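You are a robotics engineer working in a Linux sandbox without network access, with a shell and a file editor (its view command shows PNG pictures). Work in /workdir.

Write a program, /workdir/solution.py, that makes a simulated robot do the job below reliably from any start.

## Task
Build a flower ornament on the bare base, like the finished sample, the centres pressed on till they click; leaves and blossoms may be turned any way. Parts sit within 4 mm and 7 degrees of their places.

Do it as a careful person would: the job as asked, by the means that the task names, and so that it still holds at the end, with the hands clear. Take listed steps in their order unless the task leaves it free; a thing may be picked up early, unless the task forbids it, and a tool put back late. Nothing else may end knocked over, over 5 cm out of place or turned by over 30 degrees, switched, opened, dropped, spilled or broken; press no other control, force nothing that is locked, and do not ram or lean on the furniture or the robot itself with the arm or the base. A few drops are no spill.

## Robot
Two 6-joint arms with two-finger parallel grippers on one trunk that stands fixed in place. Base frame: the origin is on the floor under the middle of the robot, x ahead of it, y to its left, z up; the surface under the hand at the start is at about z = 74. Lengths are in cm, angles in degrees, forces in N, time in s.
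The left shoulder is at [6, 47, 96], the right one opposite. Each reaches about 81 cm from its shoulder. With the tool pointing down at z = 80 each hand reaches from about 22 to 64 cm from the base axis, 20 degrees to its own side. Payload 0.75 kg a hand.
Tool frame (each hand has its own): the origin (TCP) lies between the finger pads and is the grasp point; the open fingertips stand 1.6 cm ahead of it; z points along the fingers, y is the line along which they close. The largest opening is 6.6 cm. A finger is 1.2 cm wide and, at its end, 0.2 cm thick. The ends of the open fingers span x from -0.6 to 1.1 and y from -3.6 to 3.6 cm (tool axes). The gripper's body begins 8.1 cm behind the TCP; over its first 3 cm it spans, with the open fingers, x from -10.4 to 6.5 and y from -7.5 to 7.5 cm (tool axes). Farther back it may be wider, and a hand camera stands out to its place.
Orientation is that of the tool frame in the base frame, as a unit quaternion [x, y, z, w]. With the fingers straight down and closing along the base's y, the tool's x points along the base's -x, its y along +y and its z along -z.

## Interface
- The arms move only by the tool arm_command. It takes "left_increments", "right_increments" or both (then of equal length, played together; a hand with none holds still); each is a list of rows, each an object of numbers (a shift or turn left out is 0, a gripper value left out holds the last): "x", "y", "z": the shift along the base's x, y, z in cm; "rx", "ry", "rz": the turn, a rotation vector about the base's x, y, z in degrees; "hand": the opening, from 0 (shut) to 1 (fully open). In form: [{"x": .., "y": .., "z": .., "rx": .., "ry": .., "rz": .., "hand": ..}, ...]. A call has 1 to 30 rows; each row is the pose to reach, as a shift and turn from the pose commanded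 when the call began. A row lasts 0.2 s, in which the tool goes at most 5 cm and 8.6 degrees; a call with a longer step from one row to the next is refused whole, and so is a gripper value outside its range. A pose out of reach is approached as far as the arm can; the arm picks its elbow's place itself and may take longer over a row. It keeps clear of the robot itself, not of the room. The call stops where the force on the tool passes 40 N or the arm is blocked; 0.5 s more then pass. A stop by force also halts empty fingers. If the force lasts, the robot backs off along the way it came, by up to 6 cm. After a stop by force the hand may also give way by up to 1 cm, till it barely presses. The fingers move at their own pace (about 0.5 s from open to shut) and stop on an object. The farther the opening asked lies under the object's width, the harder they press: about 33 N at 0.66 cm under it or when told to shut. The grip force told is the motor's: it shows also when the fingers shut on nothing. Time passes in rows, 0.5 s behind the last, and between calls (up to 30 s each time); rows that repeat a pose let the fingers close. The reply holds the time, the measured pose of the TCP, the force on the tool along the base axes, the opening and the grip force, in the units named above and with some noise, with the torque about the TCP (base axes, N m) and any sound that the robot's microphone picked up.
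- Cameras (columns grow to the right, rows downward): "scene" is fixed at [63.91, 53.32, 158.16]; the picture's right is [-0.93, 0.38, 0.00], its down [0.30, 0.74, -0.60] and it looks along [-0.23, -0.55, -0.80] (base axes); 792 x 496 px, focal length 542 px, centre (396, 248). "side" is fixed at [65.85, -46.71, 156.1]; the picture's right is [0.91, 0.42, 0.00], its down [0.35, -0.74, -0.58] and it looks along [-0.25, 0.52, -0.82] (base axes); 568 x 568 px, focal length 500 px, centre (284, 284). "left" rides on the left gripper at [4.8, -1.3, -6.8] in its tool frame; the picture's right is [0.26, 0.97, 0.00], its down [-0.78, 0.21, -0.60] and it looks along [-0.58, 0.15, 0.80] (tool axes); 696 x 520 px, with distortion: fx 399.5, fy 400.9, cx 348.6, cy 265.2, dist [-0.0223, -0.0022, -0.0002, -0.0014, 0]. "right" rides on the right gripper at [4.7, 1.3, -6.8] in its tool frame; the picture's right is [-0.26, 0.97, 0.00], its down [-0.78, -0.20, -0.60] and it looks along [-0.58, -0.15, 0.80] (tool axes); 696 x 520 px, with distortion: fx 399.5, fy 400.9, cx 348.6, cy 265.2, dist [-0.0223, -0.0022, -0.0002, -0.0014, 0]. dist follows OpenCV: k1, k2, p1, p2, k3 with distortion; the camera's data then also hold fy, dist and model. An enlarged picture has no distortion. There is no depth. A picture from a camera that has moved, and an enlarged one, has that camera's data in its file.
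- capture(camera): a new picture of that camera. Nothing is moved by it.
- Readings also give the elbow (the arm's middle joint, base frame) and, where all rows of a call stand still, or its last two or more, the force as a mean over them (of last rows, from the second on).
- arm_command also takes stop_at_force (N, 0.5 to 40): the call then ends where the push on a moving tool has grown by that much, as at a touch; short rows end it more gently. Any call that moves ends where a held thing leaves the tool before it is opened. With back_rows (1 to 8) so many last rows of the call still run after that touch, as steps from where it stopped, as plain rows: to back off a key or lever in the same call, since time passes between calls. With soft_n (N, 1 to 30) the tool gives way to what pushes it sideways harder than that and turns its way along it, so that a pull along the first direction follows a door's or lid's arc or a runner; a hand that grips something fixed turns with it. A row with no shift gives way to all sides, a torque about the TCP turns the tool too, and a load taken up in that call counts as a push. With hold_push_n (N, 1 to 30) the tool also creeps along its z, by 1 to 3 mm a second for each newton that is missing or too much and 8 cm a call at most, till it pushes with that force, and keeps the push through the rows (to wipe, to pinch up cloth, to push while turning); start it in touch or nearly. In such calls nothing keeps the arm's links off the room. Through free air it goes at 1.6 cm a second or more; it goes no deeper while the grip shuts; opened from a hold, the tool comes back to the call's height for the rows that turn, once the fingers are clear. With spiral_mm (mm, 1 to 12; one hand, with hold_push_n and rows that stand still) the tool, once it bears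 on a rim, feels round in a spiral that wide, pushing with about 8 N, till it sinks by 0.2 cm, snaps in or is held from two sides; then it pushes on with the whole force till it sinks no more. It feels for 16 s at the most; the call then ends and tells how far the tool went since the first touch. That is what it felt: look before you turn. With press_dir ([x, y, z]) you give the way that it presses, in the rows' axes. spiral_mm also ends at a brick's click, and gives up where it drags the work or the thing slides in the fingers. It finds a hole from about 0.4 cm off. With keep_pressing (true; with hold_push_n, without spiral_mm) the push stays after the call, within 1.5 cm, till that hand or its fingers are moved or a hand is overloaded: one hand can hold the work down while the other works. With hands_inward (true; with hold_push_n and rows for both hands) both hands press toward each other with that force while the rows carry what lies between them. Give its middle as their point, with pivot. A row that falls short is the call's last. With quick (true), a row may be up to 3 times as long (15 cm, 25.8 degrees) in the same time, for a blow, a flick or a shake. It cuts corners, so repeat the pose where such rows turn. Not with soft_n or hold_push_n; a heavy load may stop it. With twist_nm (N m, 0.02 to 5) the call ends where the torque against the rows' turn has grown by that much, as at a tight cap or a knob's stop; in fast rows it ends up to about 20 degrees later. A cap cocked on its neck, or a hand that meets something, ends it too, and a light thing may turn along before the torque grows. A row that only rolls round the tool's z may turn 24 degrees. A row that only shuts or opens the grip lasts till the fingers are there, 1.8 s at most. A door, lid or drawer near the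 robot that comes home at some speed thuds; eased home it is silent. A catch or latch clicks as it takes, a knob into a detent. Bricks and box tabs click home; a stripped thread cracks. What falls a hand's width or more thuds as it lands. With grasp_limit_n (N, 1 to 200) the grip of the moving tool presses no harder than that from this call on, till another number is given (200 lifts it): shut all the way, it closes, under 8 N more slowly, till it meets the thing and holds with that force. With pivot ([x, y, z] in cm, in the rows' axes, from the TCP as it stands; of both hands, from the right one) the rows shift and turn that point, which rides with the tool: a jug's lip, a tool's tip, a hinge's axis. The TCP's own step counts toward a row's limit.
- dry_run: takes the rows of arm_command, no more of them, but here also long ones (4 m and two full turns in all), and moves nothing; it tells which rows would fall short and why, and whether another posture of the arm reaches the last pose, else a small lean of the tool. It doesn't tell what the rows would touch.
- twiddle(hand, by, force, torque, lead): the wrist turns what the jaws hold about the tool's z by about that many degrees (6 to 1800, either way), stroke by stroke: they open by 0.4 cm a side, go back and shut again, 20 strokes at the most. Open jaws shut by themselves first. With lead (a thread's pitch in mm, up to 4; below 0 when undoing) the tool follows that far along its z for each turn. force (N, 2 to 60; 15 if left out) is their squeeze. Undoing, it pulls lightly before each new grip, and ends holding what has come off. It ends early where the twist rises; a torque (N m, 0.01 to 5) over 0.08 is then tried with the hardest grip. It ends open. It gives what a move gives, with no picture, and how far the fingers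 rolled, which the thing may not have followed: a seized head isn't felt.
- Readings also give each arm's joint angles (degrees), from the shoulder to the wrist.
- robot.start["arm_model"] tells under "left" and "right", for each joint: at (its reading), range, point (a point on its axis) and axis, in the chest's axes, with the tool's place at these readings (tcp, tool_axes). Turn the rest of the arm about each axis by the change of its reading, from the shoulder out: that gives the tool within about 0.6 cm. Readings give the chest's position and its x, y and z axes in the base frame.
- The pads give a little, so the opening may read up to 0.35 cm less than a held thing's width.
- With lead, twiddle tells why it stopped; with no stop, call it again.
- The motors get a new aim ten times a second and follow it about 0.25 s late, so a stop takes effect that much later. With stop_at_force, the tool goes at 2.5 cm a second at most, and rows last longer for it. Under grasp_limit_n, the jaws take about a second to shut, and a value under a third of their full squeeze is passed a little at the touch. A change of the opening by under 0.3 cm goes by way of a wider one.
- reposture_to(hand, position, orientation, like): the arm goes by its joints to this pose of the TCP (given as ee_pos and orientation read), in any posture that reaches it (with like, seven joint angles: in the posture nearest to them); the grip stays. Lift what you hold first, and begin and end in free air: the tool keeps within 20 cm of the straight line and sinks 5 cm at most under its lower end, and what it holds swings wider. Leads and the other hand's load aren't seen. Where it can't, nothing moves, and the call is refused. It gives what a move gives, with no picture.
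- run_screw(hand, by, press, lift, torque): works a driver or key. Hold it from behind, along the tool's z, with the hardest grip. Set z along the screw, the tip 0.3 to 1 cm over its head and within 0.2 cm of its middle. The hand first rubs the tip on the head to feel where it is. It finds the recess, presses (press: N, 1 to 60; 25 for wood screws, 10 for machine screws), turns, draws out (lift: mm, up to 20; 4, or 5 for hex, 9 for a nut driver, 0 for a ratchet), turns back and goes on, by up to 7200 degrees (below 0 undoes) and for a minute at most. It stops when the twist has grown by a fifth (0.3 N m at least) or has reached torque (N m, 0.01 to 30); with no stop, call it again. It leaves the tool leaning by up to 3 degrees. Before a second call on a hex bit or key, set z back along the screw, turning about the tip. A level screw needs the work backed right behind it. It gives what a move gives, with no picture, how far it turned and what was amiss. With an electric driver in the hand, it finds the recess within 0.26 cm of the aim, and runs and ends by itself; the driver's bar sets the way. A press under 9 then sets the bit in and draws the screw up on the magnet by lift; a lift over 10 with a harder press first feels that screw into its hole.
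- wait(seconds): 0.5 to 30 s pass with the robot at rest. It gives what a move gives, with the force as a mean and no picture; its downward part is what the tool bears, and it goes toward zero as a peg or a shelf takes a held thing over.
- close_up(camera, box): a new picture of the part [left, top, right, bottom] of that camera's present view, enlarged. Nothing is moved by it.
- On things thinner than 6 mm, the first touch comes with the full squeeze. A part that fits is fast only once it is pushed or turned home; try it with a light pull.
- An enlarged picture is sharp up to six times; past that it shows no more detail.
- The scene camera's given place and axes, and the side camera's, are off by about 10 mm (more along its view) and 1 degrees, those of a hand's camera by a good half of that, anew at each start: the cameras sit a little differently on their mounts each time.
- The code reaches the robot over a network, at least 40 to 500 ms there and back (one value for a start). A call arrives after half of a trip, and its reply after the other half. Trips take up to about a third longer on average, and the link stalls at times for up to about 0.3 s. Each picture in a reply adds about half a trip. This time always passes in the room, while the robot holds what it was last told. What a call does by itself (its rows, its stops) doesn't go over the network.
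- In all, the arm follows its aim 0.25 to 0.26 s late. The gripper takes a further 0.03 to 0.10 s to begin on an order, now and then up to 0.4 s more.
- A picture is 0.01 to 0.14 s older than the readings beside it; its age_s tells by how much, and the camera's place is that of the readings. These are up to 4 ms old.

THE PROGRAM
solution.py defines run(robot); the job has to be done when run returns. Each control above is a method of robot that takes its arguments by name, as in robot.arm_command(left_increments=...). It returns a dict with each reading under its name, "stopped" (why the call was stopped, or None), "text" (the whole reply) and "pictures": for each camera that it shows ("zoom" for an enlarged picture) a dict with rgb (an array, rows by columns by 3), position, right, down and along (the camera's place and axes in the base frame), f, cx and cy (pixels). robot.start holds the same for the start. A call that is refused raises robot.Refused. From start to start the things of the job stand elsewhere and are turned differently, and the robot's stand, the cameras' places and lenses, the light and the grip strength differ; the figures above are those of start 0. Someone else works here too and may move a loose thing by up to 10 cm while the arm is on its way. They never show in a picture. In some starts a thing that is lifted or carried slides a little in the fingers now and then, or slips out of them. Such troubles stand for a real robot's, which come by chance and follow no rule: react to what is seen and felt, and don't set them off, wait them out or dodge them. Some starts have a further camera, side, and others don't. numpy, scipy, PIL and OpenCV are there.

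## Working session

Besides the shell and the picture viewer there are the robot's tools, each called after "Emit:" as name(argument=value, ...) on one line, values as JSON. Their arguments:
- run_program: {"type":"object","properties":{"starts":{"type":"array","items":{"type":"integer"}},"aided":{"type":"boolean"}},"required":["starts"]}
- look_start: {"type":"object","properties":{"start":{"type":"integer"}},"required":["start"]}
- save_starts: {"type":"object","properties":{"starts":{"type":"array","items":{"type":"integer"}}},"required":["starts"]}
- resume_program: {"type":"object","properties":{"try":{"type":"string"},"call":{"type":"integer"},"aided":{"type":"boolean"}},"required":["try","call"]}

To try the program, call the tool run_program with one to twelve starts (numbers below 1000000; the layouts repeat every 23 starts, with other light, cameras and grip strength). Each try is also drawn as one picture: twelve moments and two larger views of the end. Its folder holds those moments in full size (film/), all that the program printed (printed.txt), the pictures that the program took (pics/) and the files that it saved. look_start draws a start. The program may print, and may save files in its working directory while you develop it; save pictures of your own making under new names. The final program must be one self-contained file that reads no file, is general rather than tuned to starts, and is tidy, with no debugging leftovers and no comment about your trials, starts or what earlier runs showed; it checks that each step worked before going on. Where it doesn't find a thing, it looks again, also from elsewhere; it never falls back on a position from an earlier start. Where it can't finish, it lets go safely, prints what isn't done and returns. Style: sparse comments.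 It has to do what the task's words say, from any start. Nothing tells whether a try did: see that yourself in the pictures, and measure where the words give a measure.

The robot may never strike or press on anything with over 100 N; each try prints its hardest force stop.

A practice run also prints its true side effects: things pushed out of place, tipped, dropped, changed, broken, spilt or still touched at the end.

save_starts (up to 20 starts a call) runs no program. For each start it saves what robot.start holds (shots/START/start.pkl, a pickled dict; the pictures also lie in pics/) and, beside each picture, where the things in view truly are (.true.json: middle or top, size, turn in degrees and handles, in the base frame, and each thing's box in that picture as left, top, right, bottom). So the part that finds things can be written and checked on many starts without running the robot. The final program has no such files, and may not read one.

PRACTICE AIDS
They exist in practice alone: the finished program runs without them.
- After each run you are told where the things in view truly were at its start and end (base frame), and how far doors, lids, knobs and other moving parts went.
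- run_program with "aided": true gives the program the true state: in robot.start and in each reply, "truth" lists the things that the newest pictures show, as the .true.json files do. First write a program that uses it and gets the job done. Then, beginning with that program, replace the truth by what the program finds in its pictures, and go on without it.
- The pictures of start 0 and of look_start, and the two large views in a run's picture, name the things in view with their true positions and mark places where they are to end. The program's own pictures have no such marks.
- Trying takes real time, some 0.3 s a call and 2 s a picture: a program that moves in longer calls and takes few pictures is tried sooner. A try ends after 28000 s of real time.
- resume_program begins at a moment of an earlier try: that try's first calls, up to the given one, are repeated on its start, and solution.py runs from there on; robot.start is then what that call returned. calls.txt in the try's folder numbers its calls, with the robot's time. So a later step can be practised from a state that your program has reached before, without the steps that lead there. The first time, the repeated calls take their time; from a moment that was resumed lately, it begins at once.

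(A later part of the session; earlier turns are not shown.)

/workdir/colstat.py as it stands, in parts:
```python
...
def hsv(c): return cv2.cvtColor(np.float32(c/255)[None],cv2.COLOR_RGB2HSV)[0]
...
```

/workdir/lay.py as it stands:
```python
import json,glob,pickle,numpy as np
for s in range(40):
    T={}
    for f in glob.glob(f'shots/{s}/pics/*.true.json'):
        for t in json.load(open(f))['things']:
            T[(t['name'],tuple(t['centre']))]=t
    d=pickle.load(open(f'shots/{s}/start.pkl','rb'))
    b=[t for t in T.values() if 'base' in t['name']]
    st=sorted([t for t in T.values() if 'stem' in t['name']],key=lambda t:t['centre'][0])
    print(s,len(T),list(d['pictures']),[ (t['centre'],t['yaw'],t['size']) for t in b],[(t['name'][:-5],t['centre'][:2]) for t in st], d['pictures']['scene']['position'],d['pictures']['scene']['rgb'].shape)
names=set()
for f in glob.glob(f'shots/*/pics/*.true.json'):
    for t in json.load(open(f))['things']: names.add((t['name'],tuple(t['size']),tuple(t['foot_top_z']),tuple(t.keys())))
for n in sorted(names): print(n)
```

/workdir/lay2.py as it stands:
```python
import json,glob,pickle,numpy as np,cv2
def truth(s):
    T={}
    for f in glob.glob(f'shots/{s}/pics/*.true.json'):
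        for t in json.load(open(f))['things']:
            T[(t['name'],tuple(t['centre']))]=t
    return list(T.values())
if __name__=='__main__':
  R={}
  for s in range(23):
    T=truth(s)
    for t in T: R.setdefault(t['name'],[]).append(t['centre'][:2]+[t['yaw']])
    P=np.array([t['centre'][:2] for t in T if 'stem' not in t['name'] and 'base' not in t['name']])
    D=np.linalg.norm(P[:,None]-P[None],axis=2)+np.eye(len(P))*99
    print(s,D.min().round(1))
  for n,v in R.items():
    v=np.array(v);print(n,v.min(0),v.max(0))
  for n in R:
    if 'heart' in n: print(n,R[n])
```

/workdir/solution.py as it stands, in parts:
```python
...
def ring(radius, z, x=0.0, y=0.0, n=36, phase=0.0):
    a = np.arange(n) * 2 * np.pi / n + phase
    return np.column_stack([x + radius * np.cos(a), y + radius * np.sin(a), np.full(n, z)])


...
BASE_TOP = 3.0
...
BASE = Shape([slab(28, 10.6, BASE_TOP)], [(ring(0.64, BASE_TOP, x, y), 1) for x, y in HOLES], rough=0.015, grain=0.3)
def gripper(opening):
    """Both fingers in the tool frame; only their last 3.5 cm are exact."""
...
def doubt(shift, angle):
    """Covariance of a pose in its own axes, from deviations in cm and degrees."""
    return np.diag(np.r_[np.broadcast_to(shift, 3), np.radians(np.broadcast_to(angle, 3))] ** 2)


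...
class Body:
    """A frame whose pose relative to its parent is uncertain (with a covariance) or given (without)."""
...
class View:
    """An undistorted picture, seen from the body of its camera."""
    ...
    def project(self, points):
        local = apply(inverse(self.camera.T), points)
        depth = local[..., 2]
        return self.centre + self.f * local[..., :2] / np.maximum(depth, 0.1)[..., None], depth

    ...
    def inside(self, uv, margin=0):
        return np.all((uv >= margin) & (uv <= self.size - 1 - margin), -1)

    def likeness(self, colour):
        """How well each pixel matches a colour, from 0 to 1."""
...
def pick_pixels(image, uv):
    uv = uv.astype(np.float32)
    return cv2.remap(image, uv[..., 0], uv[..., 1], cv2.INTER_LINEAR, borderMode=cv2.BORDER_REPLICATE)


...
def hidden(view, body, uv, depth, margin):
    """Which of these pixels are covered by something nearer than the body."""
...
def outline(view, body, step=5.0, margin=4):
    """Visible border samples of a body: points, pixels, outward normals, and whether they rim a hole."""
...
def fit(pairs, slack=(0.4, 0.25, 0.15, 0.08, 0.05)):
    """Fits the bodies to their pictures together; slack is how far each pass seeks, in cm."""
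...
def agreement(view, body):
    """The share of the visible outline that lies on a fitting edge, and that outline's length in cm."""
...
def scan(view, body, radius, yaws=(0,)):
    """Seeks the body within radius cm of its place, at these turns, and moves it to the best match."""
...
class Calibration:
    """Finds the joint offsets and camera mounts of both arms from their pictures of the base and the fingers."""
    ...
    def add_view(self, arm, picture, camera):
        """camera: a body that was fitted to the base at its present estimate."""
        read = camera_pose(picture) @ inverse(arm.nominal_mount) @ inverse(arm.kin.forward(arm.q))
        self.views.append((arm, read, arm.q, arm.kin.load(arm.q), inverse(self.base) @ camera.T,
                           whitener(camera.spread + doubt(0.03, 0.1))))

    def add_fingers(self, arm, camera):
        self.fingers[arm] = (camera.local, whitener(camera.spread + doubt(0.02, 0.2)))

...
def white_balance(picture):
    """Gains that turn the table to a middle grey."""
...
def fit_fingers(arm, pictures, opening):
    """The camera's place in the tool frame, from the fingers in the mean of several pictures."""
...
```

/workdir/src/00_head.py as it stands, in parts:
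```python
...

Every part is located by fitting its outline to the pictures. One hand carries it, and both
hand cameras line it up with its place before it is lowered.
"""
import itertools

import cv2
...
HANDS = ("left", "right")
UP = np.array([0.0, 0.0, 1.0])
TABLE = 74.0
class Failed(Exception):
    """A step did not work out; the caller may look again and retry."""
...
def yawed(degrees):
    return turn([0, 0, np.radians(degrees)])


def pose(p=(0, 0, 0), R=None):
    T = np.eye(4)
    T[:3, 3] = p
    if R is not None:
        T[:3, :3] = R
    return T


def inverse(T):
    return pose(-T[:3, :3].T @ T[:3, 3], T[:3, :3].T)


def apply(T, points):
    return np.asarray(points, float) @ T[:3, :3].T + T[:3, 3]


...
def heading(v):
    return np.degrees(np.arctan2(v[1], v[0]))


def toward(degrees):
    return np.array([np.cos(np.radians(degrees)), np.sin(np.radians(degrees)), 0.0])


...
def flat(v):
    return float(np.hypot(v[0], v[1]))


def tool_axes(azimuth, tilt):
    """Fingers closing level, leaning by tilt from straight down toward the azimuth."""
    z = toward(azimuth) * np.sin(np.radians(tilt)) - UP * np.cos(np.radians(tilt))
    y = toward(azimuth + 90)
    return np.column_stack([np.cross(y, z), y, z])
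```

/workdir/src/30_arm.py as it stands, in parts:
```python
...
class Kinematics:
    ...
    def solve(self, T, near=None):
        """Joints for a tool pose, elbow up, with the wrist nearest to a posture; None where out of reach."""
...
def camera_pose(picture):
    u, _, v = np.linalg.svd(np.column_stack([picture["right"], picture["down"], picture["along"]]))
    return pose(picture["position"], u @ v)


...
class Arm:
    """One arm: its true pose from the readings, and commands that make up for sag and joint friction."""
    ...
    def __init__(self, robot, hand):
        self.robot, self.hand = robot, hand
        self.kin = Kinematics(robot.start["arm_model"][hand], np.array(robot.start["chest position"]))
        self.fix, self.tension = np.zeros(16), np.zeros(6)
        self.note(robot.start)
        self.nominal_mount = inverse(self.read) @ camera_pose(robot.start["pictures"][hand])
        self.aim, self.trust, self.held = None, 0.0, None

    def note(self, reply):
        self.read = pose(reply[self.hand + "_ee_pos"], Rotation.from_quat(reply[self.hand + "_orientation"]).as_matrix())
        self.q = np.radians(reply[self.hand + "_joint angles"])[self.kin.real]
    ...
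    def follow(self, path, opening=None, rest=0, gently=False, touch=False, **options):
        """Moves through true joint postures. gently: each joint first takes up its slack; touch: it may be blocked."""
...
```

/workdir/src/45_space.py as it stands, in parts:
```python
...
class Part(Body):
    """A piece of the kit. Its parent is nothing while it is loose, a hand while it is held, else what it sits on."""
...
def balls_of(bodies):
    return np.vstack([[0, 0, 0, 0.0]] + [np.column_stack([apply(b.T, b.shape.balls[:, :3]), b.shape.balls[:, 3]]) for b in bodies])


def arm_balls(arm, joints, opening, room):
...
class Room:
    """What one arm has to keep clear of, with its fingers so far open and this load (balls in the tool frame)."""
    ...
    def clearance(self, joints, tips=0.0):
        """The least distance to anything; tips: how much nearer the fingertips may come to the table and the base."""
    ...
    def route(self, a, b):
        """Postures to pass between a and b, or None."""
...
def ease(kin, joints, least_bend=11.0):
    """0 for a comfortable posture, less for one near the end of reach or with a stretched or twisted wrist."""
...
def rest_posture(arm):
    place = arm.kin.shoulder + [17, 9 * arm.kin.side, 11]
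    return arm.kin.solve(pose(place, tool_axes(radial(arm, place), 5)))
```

View /workdir/v/a.png

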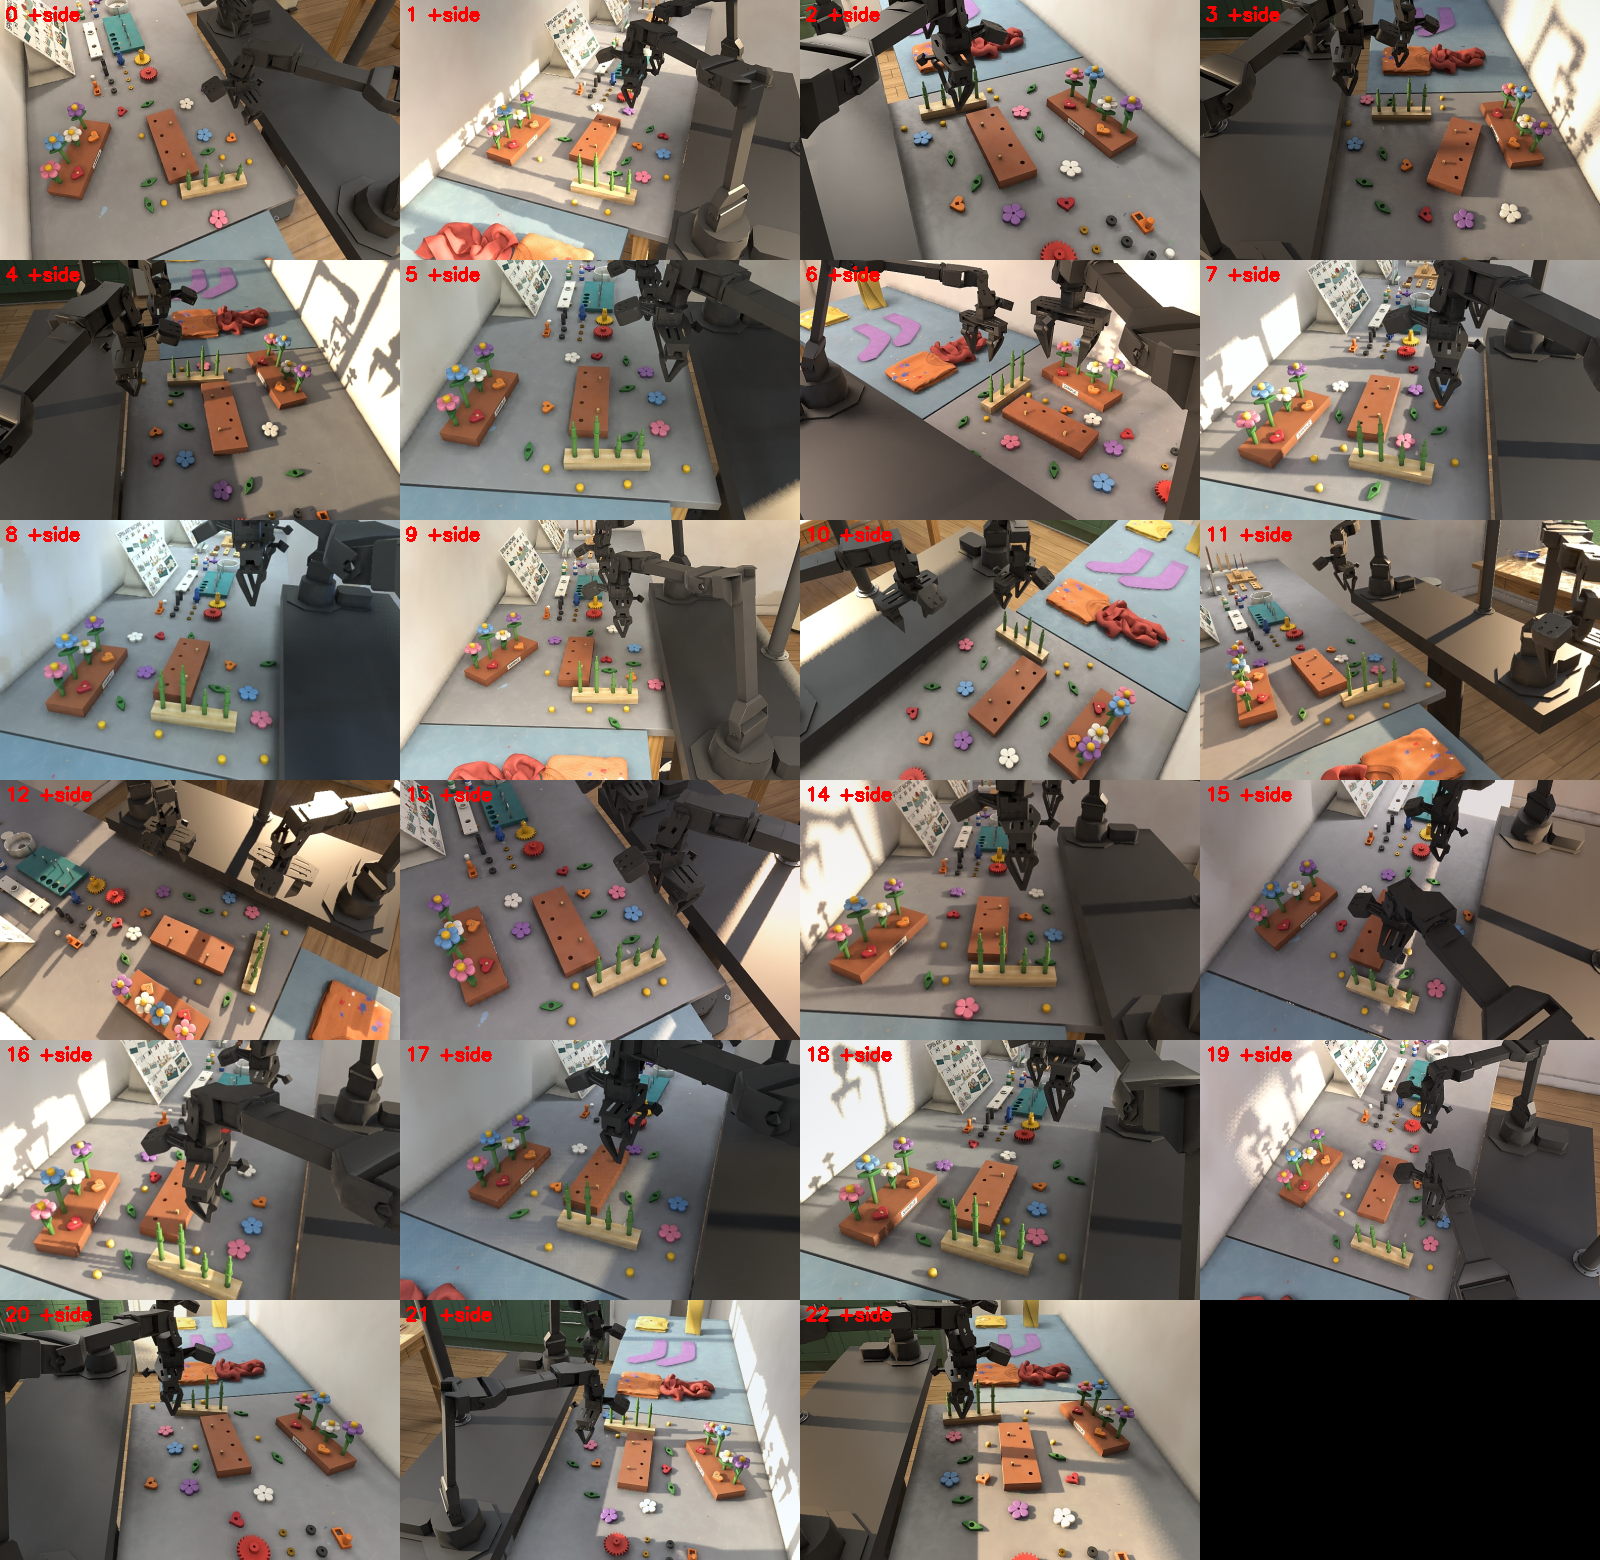

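```bash
cd /workdir; df -h . | tail -1; free -g | head -2; mkdir -p old; mv t[0-9]*.py explore*.py o1.txt o2.txt colstat.py lay.py lay2.py devlib.py pnp.pkl old/ 2>/dev/null
cat > src/50_finding.py <<'E'


# ---------------------------------------------------------------- finding things in a view

def table_grid(step, far=78.0):
    x, y = np.meshgrid(np.arange(15, far, step), np.arange(-45, 45, step), indexing="ij")
    return np.stack([x, y, np.full(x.shape, TABLE)], -1)


def laid_out(view, image, points):
    """What a picture shows at a grid of points, and which of them it has in view."""
    uv, depth = view.project(points)
    seen = view.inside(uv, 2) & (depth > 3)
    return pick_pixels(image, uv) * seen, seen


def peaks(score, least, apart, most):
    score, found = score.copy(), []
    while len(found) < most and score.max() > least:
        i, j = np.unravel_index(np.argmax(score), score.shape)
        found.append((i, j))
        cv2.circle(score, (int(j), int(i)), int(apart), -1.0, -1)
    return found


def mean_over(values, seen, kernel):
    kernel = np.float32(kernel / kernel.sum())
    total, share = (cv2.filter2D(np.float32(m), -1, kernel, borderType=cv2.BORDER_CONSTANT) for m in (values * seen, seen))
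    return total / np.maximum(share, 0.4)


def slab_guesses(view):
    """Rough poses of the clay slabs in a view."""
    grid = table_grid(0.5, 98) + 2 * UP
    clay, seen = laid_out(view, view.likeness("clay"), grid)
    around, yaws, scores = np.moveaxis(np.mgrid[-36:37, -36:37], 0, -1) * 0.5, np.arange(0, 180, 5), []
    for yaw in yaws:
        out = (np.abs(around @ yawed(yaw)[:2, :2]) - [14, 5.3]).max(-1)
        scores.append(mean_over(clay, seen | True, out < 0) - 0.7 * mean_over(clay, seen, (out > 1) & (out < 3)))
    best = np.argmax(scores, 0)
    return [pose(grid[k] - 2 * UP, yawed(yaws[best[k]])) for k in peaks(np.max(scores, 0), 0.2, 22, 3)]


def colour_at(view, image, points):
    values, seen = laid_out(view, image, np.asarray(points)[None])
    return float(values.sum() / max(seen.sum(), 1))


def hole_darkness(view, T):
    spots = np.vstack([ring(0.25, BASE_TOP, *hole, n=6) for hole, _, _ in FLOWERS])
    return -colour_at(view, np.log(view.hsv[..., 2] + 0.02), apply(T, spots))


def bloom(view, T):
    """How much of the finished flowers shows on a slab at this pose."""
    return np.mean([colour_at(view, view.likeness(colour), apply(T, ring(1.9, FOOT + length - 1, *hole)))
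                    for hole, length, colour in FLOWERS if colour != "white"])


def spots_of(view, kind, colour):
    """Places on the table where the colour stands out in a patch of the part's size."""
    inner, outer = {"blossom": (2.2, 3.6), "leaf": (1.3, 3.2), "heart": (1.4, 2.9), "centre": (0.75, 1.8)}[kind]
    grid = table_grid(0.25) + 0.7 * UP
    like, seen = laid_out(view, view.likeness(colour), grid)
    rays = grid - view.camera.T[:3, 3]
    far = np.linalg.norm(rays, axis=2)
    seen &= (rays[..., 2] < -0.3 * far) & (view.f > 4 * far)
    away = np.hypot(*np.mgrid[-18:19, -18:19]) * 0.25
    disc, rim = away < inner, (away > outer) & (away < outer + 0.9)
    if colour == "white":
        light = np.log(laid_out(view, view.rgb.min(2), grid)[0] + 0.02) + 0.7
        score = np.minimum(3.5 * (mean_over(light, seen, disc) - mean_over(light, seen, rim)), mean_over(like, seen, disc))
    else:
        score = mean_over(like, seen, disc) - mean_over(like, seen, rim)
    return [grid[k] - 0.7 * UP for k in peaks(score * seen, 0.33, 4 * outer, 8)]


def stem_spots(views):
    """Places where most views show something green and upright."""
    grid, votes, count = table_grid(0.25), 0, 0.4
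    for view in views:
        levels = [laid_out(view, view.likeness("green"), grid + z * UP) for z in np.linspace(BASE_TOP + 0.5, 8.3, 5)]
        seen = np.all([s for _, s in levels], 0)
        votes, count = votes + seen * np.mean([like for like, _ in levels], 0) ** 2, count + seen
    return [grid[k] for k in peaks(cv2.GaussianBlur(np.float32(votes / count), (0, 0), 1.5), 0.3, 13, 12)]


def all_turns(part, step=12):
    return np.arange(-PERIOD[part.kind] / 2, PERIOD[part.kind] / 2, step) if PERIOD[part.kind] else (0,)


def mean_agreement(views, body):
    """The agreement over several views, and the longest stretch of outline that one of them shows."""
    shares, lengths = np.transpose([agreement(view, body) for view in views])
    return float(shares @ lengths / (lengths.sum() + 1e-6)), float(lengths.max())
E
cat > src/55_bench.py <<'E'


# ---------------------------------------------------------------- what is on the table

KIT = ([("blossom", colour) for _, _, colour in FLOWERS] + [("heart", colour) for _, colour in HEARTS]
       + [("leaf", "green"), ("centre", "yellow")])


class Bench:
    """The cameras, the arms, and all that is known of the things on the table."""

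    def __init__(self, robot):
        self.robot, self.lenses = robot, robot.start["pictures"]
        self.arms = [Arm(robot, hand) for hand in HANDS]
        self.gain = {name: white_balance(picture) for name, picture in self.lenses.items()}
        self.fixed = {name: Body(camera_pose(p), doubt(1.2, 1.2)) for name, p in self.lenses.items() if name not in HANDS}
        self.base, self.pegs, self.sample, self.sockets, self.parts = None, [], [], [], []
        self.lookouts = {arm: lookouts(arm) for arm in self.arms}

    def other(self, arm):
        return self.arms[arm is self.arms[0]]

    def loose(self):
        return [part for part in self.parts if part.parent is None]

    def things(self):
        return ([self.base] if self.base else []) + self.pegs + self.sample + self.sockets + self.parts

    def look(self, eye, points=None):
        """A view from an arm or from a fixed camera, enlarged on these points."""
        riding = isinstance(eye, Arm)
        name = eye.hand if riding else eye
        lens = self.lenses[name]
        size = np.array(lens["rgb"].shape[1::-1])
        low, width = np.zeros(2), size
        if points is not None:
            local = apply(inverse(eye.T @ eye.mount if riding else self.fixed[eye].T), points)
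            uv = [lens["cx"], lens["cy"]] + lens["f"] * local[:, :2] / np.maximum(local[:, 2:], 1)
            uv = np.clip(uv, 0, size)
            width = np.clip((np.ptp(uv, axis=0) / size).max(), 1 / 6, 1) * size
            low = np.clip((uv.min(0) + uv.max(0) - width) / 2, 0, size - width)
        picture = self.robot.close_up(camera=name, box=[int(v) for v in (*low, *(low + width))])["pictures"]["zoom"]
        if riding:
            eye.read = camera_pose(picture) @ inverse(eye.nominal_mount)
        hands = [body for arm in self.arms for body in arm.bodies()]
        view = View(picture, Body(eye.mount, None, eye.frame) if riding else self.fixed[eye], self.gain[name], self.things() + hands)
        view.picture = picture
        return view

    # moving

    def room(self, arm, opening=None, without=(), alone=False):
        other = self.other(arm)
        balls = balls_of([body for body in self.things() if body is not arm.held and body not in without])
        if not alone:
            balls = np.vstack([balls, arm_balls(other, other.joints, other.opening, 1.0)])
        load = None if arm.held is None or arm.held in without else arm.held.shape.balls.copy()
        if load is not None:
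            load[:, :3] = apply(arm.held.local, load[:, :3])
        return Room(arm, balls, arm.opening if opening is None else opening, load)

    def travel(self, arm, joints, opening=None, rest=2):
        """Takes an arm to a posture, clear of all things; the other arm makes way if it has to."""
        widest = max(arm.opening, opening or 0)
        for attempt in range(2):
            room = self.room(arm, widest)
            free = room.clearance(joints) > self.room(arm, widest, alone=True).clearance(joints) - 1e-6 or room.clearance(joints) > 1.5
            way = room.route(arm.joints, joints) if free else None
            if way is not None:
                reply = arm.follow([q for via in way for q in (via, via)] + [joints], opening, rest)
                if reply["stopped"]:
                    raise Failed("the arm was stopped: " + str(reply["stopped"]))
                return
            if attempt == 0:
                self.park(self.other(arm))
        raise Failed("no free way")

    def park(self, arm):
        home = rest_posture(arm)
        if np.abs(arm.joints - home).max() > 0.15:
            way = self.room(arm).route(arm.joints, home)
            if way is None:
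                raise Failed("no free way")
            arm.follow([q for via in way for q in (via, via)] + [home])

    # finding the base, and learning the arms' errors from it

    def find_base(self, views):
        """Tells the bare base from the sample by its flowers, and its front from its back by its holes."""
        about, slabs = pose(R=yawed(180)), []
        for eye, wide in views:
            for guess in slab_guesses(wide):
                view = self.look(eye, apply(guess, BASE.cloud * [1.3, 1.8, 1]))
                view.camera, view.blockers = Body(view.camera.T), []
                slab = Body(guess, doubt((2, 2, 1), (1.2, 1.2, 6)), None, BASE, "clay")
                scan(view, slab, 3, range(-9, 10, 3))
                fit([(view, slab)], (1, 0.6, 0.4, 0.25, 0.15))
                flowers, T = max(((bloom(wide, T), T) for T in (slab.T, slab.T @ about)), key=lambda pair: pair[0])
                if flowers < 0.3:
                    slab.local = slab.prior = max(slab.T, slab.T @ about, key=lambda T: hole_darkness(view, T))
                    fit([(view, slab)], (0.25, 0.15, 0.1))
                    T = slab.T
                share, length = agreement(view, slab)
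                slabs.append((share * min(length, 80), flowers, pose([*T[:2, 3], TABLE], yawed(heading(T[:3, 0]))), view))
                log("slab", eye if isinstance(eye, str) else eye.hand, T[:3, 3], heading(T[:3, 0]), share, length, flowers)  #D
        slabs.sort(key=lambda slab: -slab[0])
        sample = next((T for score, flowers, T, _ in slabs if flowers >= 0.3 and score > 12), None)
        if sample is not None:
            self.sample = ornament(sample)
        bare = [T for score, flowers, T, _ in slabs if flowers < 0.3 and score > 32
                and (sample is None or flat(T[:3, 3] - sample[:3, 3]) > 9)]
        return bare[0] if bare else None

    def set_base(self, T):
        if self.base is None:
            self.base = Body(T, None, None, BASE, "clay")
            self.pegs = [Body(pose([*peg, BASE_TOP]), None, self.base, PEG, "wood") for peg, _ in HEARTS]
        self.base.local, self.base.prior = T.copy(), T.copy()

    def register(self, view, covariance, radius):
        """Fits the view's camera to the base; tells whether the base was well seen."""
        camera, view.camera = view.camera, Body(view.camera.T, covariance)
        base = Body(self.base.T, None, None, BASE, "clay")
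        blockers, view.blockers = view.blockers, [b for b in view.blockers if b is not self.base]
        scan(view, base, radius)
        fit([(view, base)], (1.2, 0.8, 0.5, 0.3, 0.15, 0.08, 0.05))
        share, length = agreement(view, base)
        log("  register", share, length)  #D
        view.blockers = blockers
        if share < 0.6 or length < 25:
            view.camera = camera
        return view.camera is not camera

    def calibrate(self):
        """Shows the base to each hand camera from many postures; gives those views."""
        calibration, views = Calibration(self.arms, self.base.T), []
        for arm in self.arms:
            pictures, good = [], 0
            for joints in base_lookouts(self.lookouts[arm], self.base.T, arm.joints):
                self.travel(arm, joints)
                view = self.look(arm)
                view.blockers = [Body(inverse(arm.mount), None, view.camera, gripper(arm.opening))]
                pictures.append(view.picture)
                views.append(view)
                if self.register(view, doubt(2, 4), 6 if good < 3 else 2.5):
                    calibration.add_view(arm, view.picture, view.camera)
                    good += 1
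                if len(pictures) % 4 == 0:
                    share, camera = fit_fingers(arm, pictures, arm.opening)
                    log("  fingers", share)  #D
                    if share > 0.5:
                        calibration.add_fingers(arm, camera)
                if good:
                    left = calibration.solve()
                    log("  left", left)  #D
                    self.set_base(calibration.base)
                if good >= 7 and len(pictures) % 4 == 0 and arm in calibration.fingers:
                    break
            log("fix", np.degrees(arm.fix[:10]), arm.fix[10:13], np.degrees(arm.fix[13:]))  #D
            self.park(arm)
            if good < 4:
                raise Failed(f"the {arm.hand} camera did not make out the base")
        return views

    # finding the loose parts

    def taken(self, place):
        """Whether a place lies under the base or the sample."""
        return any(np.all(np.abs(apply(inverse(slab.T), place)[:2]) < [14.5, 5.8]) for slab in [self.base] + self.sample[:1])

    def detect(self, view):
        """Adds the flat parts that a view shows."""
        view.blockers = [b for b in view.blockers if b not in self.parts] + [p for p in self.parts if p.parent or p.length]
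        given, view.camera = view.camera, Body(view.camera.T)
        for kind, colour in KIT:
            spots = np.reshape(spots_of(view, kind, colour), (-1, 3))
            for spot, behind in zip(spots, hidden(view, None, spots + 0.7 * UP)):
                near = [p for p in self.loose() if flat(p.T[:3, 3] - spot) < 2.2 and not p.length]
                if behind or self.taken(spot) or any(p.score > 0.75 and flat(p.T[:3, 3] - spot) < 1 for p in near):
                    continue
                part = Part(kind, colour, pose(spot))
                scan(view, part, 1.3, all_turns(part))
                fit([(view, part)], (0.3, 0.2, 0.12, 0.08))
                share, length = agreement(view, part)
                part.score = share * min(1, length / (4 * part.shape.radius)) * min(1, 0.5 + view.f / view.project(spot)[1] / 25)
                log("  spot", kind, colour, part.T[:2, 3], heading(part.T[:3, 0]), share, length, part.score)  #D
                if part.score > max([0.45] + [p.score for p in near]):
                    self.parts = [p for p in self.parts if p not in near] + [part]
        view.camera = given

    def detect_stems(self, views):
        """Replaces the stems that are taken to stand in the rack by those that the views show."""
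        lengths = [n for n in STEMS if not any(p.length == n and p.parent for p in self.parts)]
        self.parts = [p for p in self.parts if p.parent or not p.length]
        found = []
        for spot in stem_spots(views):
            if self.taken(spot):
                continue
            ends = spot + np.outer([BASE_TOP, 16], UP)
            best = sorted((v for v in views if v.inside(v.project(ends)[0], 5).all() and v.project(ends)[1].min() > 5),
                          key=lambda v: -np.linalg.norm(np.subtract(*v.project(ends)[0])))[:4]
            best = [copy.copy(view) for view in best]
            for view in best:
                view.camera = Body(view.camera.T, doubt(0.1, 0.1))
                view.blockers = [Body(pose(spot), shape=SOCKET)] + [b for b in view.blockers if b not in self.sockets and not isinstance(b, Part)]
            for length in lengths if best else ():
                stem = Part("stem", "green", pose(spot + FOOT * UP), length)
                fit([(view, stem) for view in best], (0.5, 0.3, 0.2, 0.1))
                stem.score = mean_agreement(best, stem)[0]
                log("  stem", spot, length, stem.T[:2, 3], stem.score, len(best))  #D
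                found.append(stem)
        for stem in sorted(found, key=lambda s: -s.score):
            if stem.score > 0.45 and not any(p.length and (p.length == stem.length or flat(p.T[:3, 3] - stem.T[:3, 3]) < 2.5) for p in self.parts):
                self.parts.append(stem)
        stems = [p.T[:3, 3] * [1, 1, 0] + TABLE * UP for p in self.loose() if p.length]
        if len(stems) > 1:
            along = heading(stems[0] - max(stems, key=lambda p: flat(p - stems[0])))
            self.sockets = [Body(pose(p, yawed(along)), shape=SOCKET) for p in stems]

    def tiles(self, name):
        """Enlarged views that together cover the table, as far as a fixed camera sees it."""
        for x, y in itertools.product((32, 61), (-28, 0, 28)):
            tile = np.array([(x + i * 18, y + j * 17.5, TABLE) for i in (-1, 1) for j in (-1, 1)])
            yield self.look(name, tile)

    def survey(self):
        for arm in self.arms:
            self.park(arm)
        wide = [(name, self.look(name)) for name in self.fixed]
        T = self.find_base(wide)
        for arm in self.arms * 2:
            if T is None:
                self.travel(arm, base_lookouts(self.lookouts[arm], pose([50, 0, TABLE]), arm.joints)[1 + len(wide)])
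                wide.append((arm, self.look(arm)))
                T = self.find_base(wide[-1:])
                self.park(arm)
        if T is None:
            raise Failed("the bare base was not found")
        self.set_base(T)
        views = self.calibrate()
        for name in self.fixed:
            view = self.look(name, apply(self.base.T, BASE.cloud * [1.4, 2, 1]))
            if self.register(view, doubt(1.2, 1.2), 4):
                self.fixed[name] = Body(view.camera.T)
            views += self.tiles(name)
        self.detect_stems(views)
        for view in views[::-1]:
            view.blockers += [body for body in self.things() if body not in view.blockers]
            self.detect(view)


def ornament(T):
    """The bodies of a finished ornament at this pose."""
    bodies = [Body(T, shape=BASE)] + [Body(T @ pose([*peg, BASE_TOP]), shape=SHAPES["heart"]) for peg, _ in HEARTS]
    for hole, length, _ in FLOWERS:
        bodies.append(Body(T @ pose([*hole, FOOT]), shape=STEMS[length]))
        bodies += [Body(T @ pose([*hole, FOOT + length - down]), shape=SHAPES[kind])
                   for kind, down in (("blossom", COLLAR), ("blossom", SHOULDER), ("centre", SHOULDER - BLOSSOM_HEIGHT))]
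    return bodies


def lookouts(arm):
    """Postures high over the table, each with its camera's pose."""
    found = []
    for far, side, height, tilt, turned in itertools.product(range(26, 70, 8), range(-10, 101, 12), (97, 104), (-20, 0, 20, 40), (-35, 0, 35)):
        azimuth = arm.kin.side * side
        place = arm.kin.shoulder * [1, 1, 0] + far * toward(azimuth) + height * UP
        if place[0] < 18 or place[0] > 60 or abs(place[1]) > 45:
            continue
        T = pose(place, tool_axes(azimuth + turned, tilt))
        joints = arm.kin.solve(T)
        if ease(arm.kin, joints) > -1.2:
            found.append((joints, T @ arm.mount))
    return found


def in_sight(camera, points):
    """Which points a hand camera shows, clear of its own hand, and how far off they are."""
    local = apply(inverse(camera), points)
    x, y = (local[..., k] / np.maximum(local[..., 2], 0.1) for k in (0, 1))
    return (np.abs(x) < 0.82) & (y < 0.6) & (y > -0.1), np.linalg.norm(local, axis=-1)


def base_lookouts(postures, base, now):
    """Postures that show the base and differ as much as they can, in batches of four that are quick to visit."""
    points, pool = apply(base, BASE.cloud), []
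    for joints, camera in postures:
        seen, far = in_sight(camera, points)
        if seen.mean() > 0.7 and far.mean() < 46:
            pool.append(joints)
    chosen = [min(pool, key=lambda q: np.abs(q - np.mean(pool, 0)).sum())]
    while len(chosen) < 12:
        chosen.append(max(pool, key=lambda q: min(np.linalg.norm((q - c) * [2, 2, 2, 1, 1, 0.5]) for c in chosen)))
    tour = chosen[:1]
    for batch in (chosen[1:8], chosen[8:]):
        while batch:
            tour.append(batch.pop(int(np.argmin([np.abs(q - tour[-1]).max() for q in batch]))))
    return tour
E
python3 - <<'E'
import re
s=open('/workdir/src/00_head.py').read()
s=s.replace("import itertools\n","import copy\nimport itertools\n")
open('/workdir/src/00_head.py','w').write(s)
s=open('/workdir/src/30_arm.py').read()
s=s.replace('''        self.aim, self.trust, self.held = None, 0.0, None

    def note(self, reply):
''','''        self.aim, self.trust, self.held, self.frame = None, 0.0, None, None

    def bodies(self):
        """Fingers and palm where they are now. They hang on a frame that fits may move a little, like what is held."""
        T = self.T
        if self.frame is None or np.abs(self.frame.prior - T).max() > 0.02:
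            self.frame = Body(T, doubt(0.02, 0.06))
        if self.held:
            self.held.parent = self.frame
        return [Body(np.eye(4), None, self.frame, gripper(self.opening), "dark"), Body(np.eye(4), None, self.frame, PALM)]

    def note(self, reply):
''')
open('/workdir/src/30_arm.py','w').write(s)
E
cat > devtail.py <<'E'


# ---- development only
import pickle, time, traceback
np.set_printoptions(precision=2, suppress=True, linewidth=200)
_LOG = None
_STATE = dict(calls=0, time=0.0, pic=0)
def log(*a):
    global _LOG
    if _LOG is None: _LOG = open('log.txt', 'w')
    print('[%d %.0f]' % (_STATE['calls'], _STATE['time']), *[('%.2f' % x if isinstance(x, (float, np.floating)) else x) for x in a], file=_LOG, flush=True)
def draw(view, bodies, scale=1):
    im = np.clip(view.rgb * 255, 0, 255).astype(np.uint8)[..., ::-1].copy()
    if scale != 1: im = cv2.resize(im, None, fx=scale, fy=scale, interpolation=cv2.INTER_CUBIC)
    for b in bodies:
        P, uv, n, h = outline(view, b, 5.0)
        for u, k in zip(uv, h): cv2.circle(im, tuple(np.round(((u + .5) * scale - .5) * 16).astype(int).tolist()), 13, (0, 255, 255) if k else (255, 255, 0), -1, cv2.LINE_AA, 4)
    return im
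def show(tag, view, bodies):
    import os
    os.makedirs('dbg', exist_ok=True)
    _STATE['pic'] += 1
    cv2.imwrite('dbg/%04d_%03d_%s.jpg' % (_STATE['calls'], _STATE['pic'], tag), draw(view, bodies), [1, 88])
class Recorder:
    def __init__(self, robot):
        self._r, self.start, self.Refused = robot, robot.start, robot.Refused
        self._f = open('rec.pkl', 'wb'); pickle.dump(robot.start, self._f)
    def __getattr__(self, name):
        def call(**kw):
            r = getattr(self._r, name)(**kw)
            _STATE['calls'] += 1; _STATE['time'] = r.get('time', _STATE['time']); _STATE['last'] = r
            if r.get('truth'): _STATE['truth'] = r['truth']
            slim = dict(r, pictures={k: dict(p, rgb=None) for k, p in r.get('pictures', {}).items()})
            pickle.dump((name, kw, slim), self._f); self._f.flush()
            return r
        return call
_run = run
def run(robot):
    t = time.process_time()
    try: _run(Recorder(robot))
    except Exception: log(traceback.format_exc()); print(traceback.format_exc()[-600:])
    log('cpu', time.process_time() - t)
E
cat > build.py <<'E'
import glob,sys,re
src=''.join(open(f).read() for f in sorted(glob.glob('/workdir/src/*.py')))
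if len(sys.argv)>1 and sys.argv[1]=='final':
    src=''.join(l for l in src.splitlines(True) if not l.rstrip().endswith('#D'))
else:
    for f in sys.argv[1:]: src+=open(f).read()
    src+=open('/workdir/devtail.py').read()
compile(src,'solution.py','exec')
open('/workdir/solution.py','w').write(src); print(len(src.splitlines()),'lines')
E
cat > x1.py <<'E'

def run(robot):
    b=Bench(robot); b.survey()
    log('base',b.base.T[:3,3],heading(b.base.T[:3,0]))
    for p in b.parts: log('part',p.kind,p.colour,p.length,p.T[:2,3],heading(p.T[:3,0]),p.score)
    print(len(b.parts))
E
python3 build.py x1.py
```

```text
/dev/vda        252G  2.2G   79G   3% /
               total        used        free      shared  buff/cache   available
Mem:               3           0           3           0           0           3
1397 lines
```

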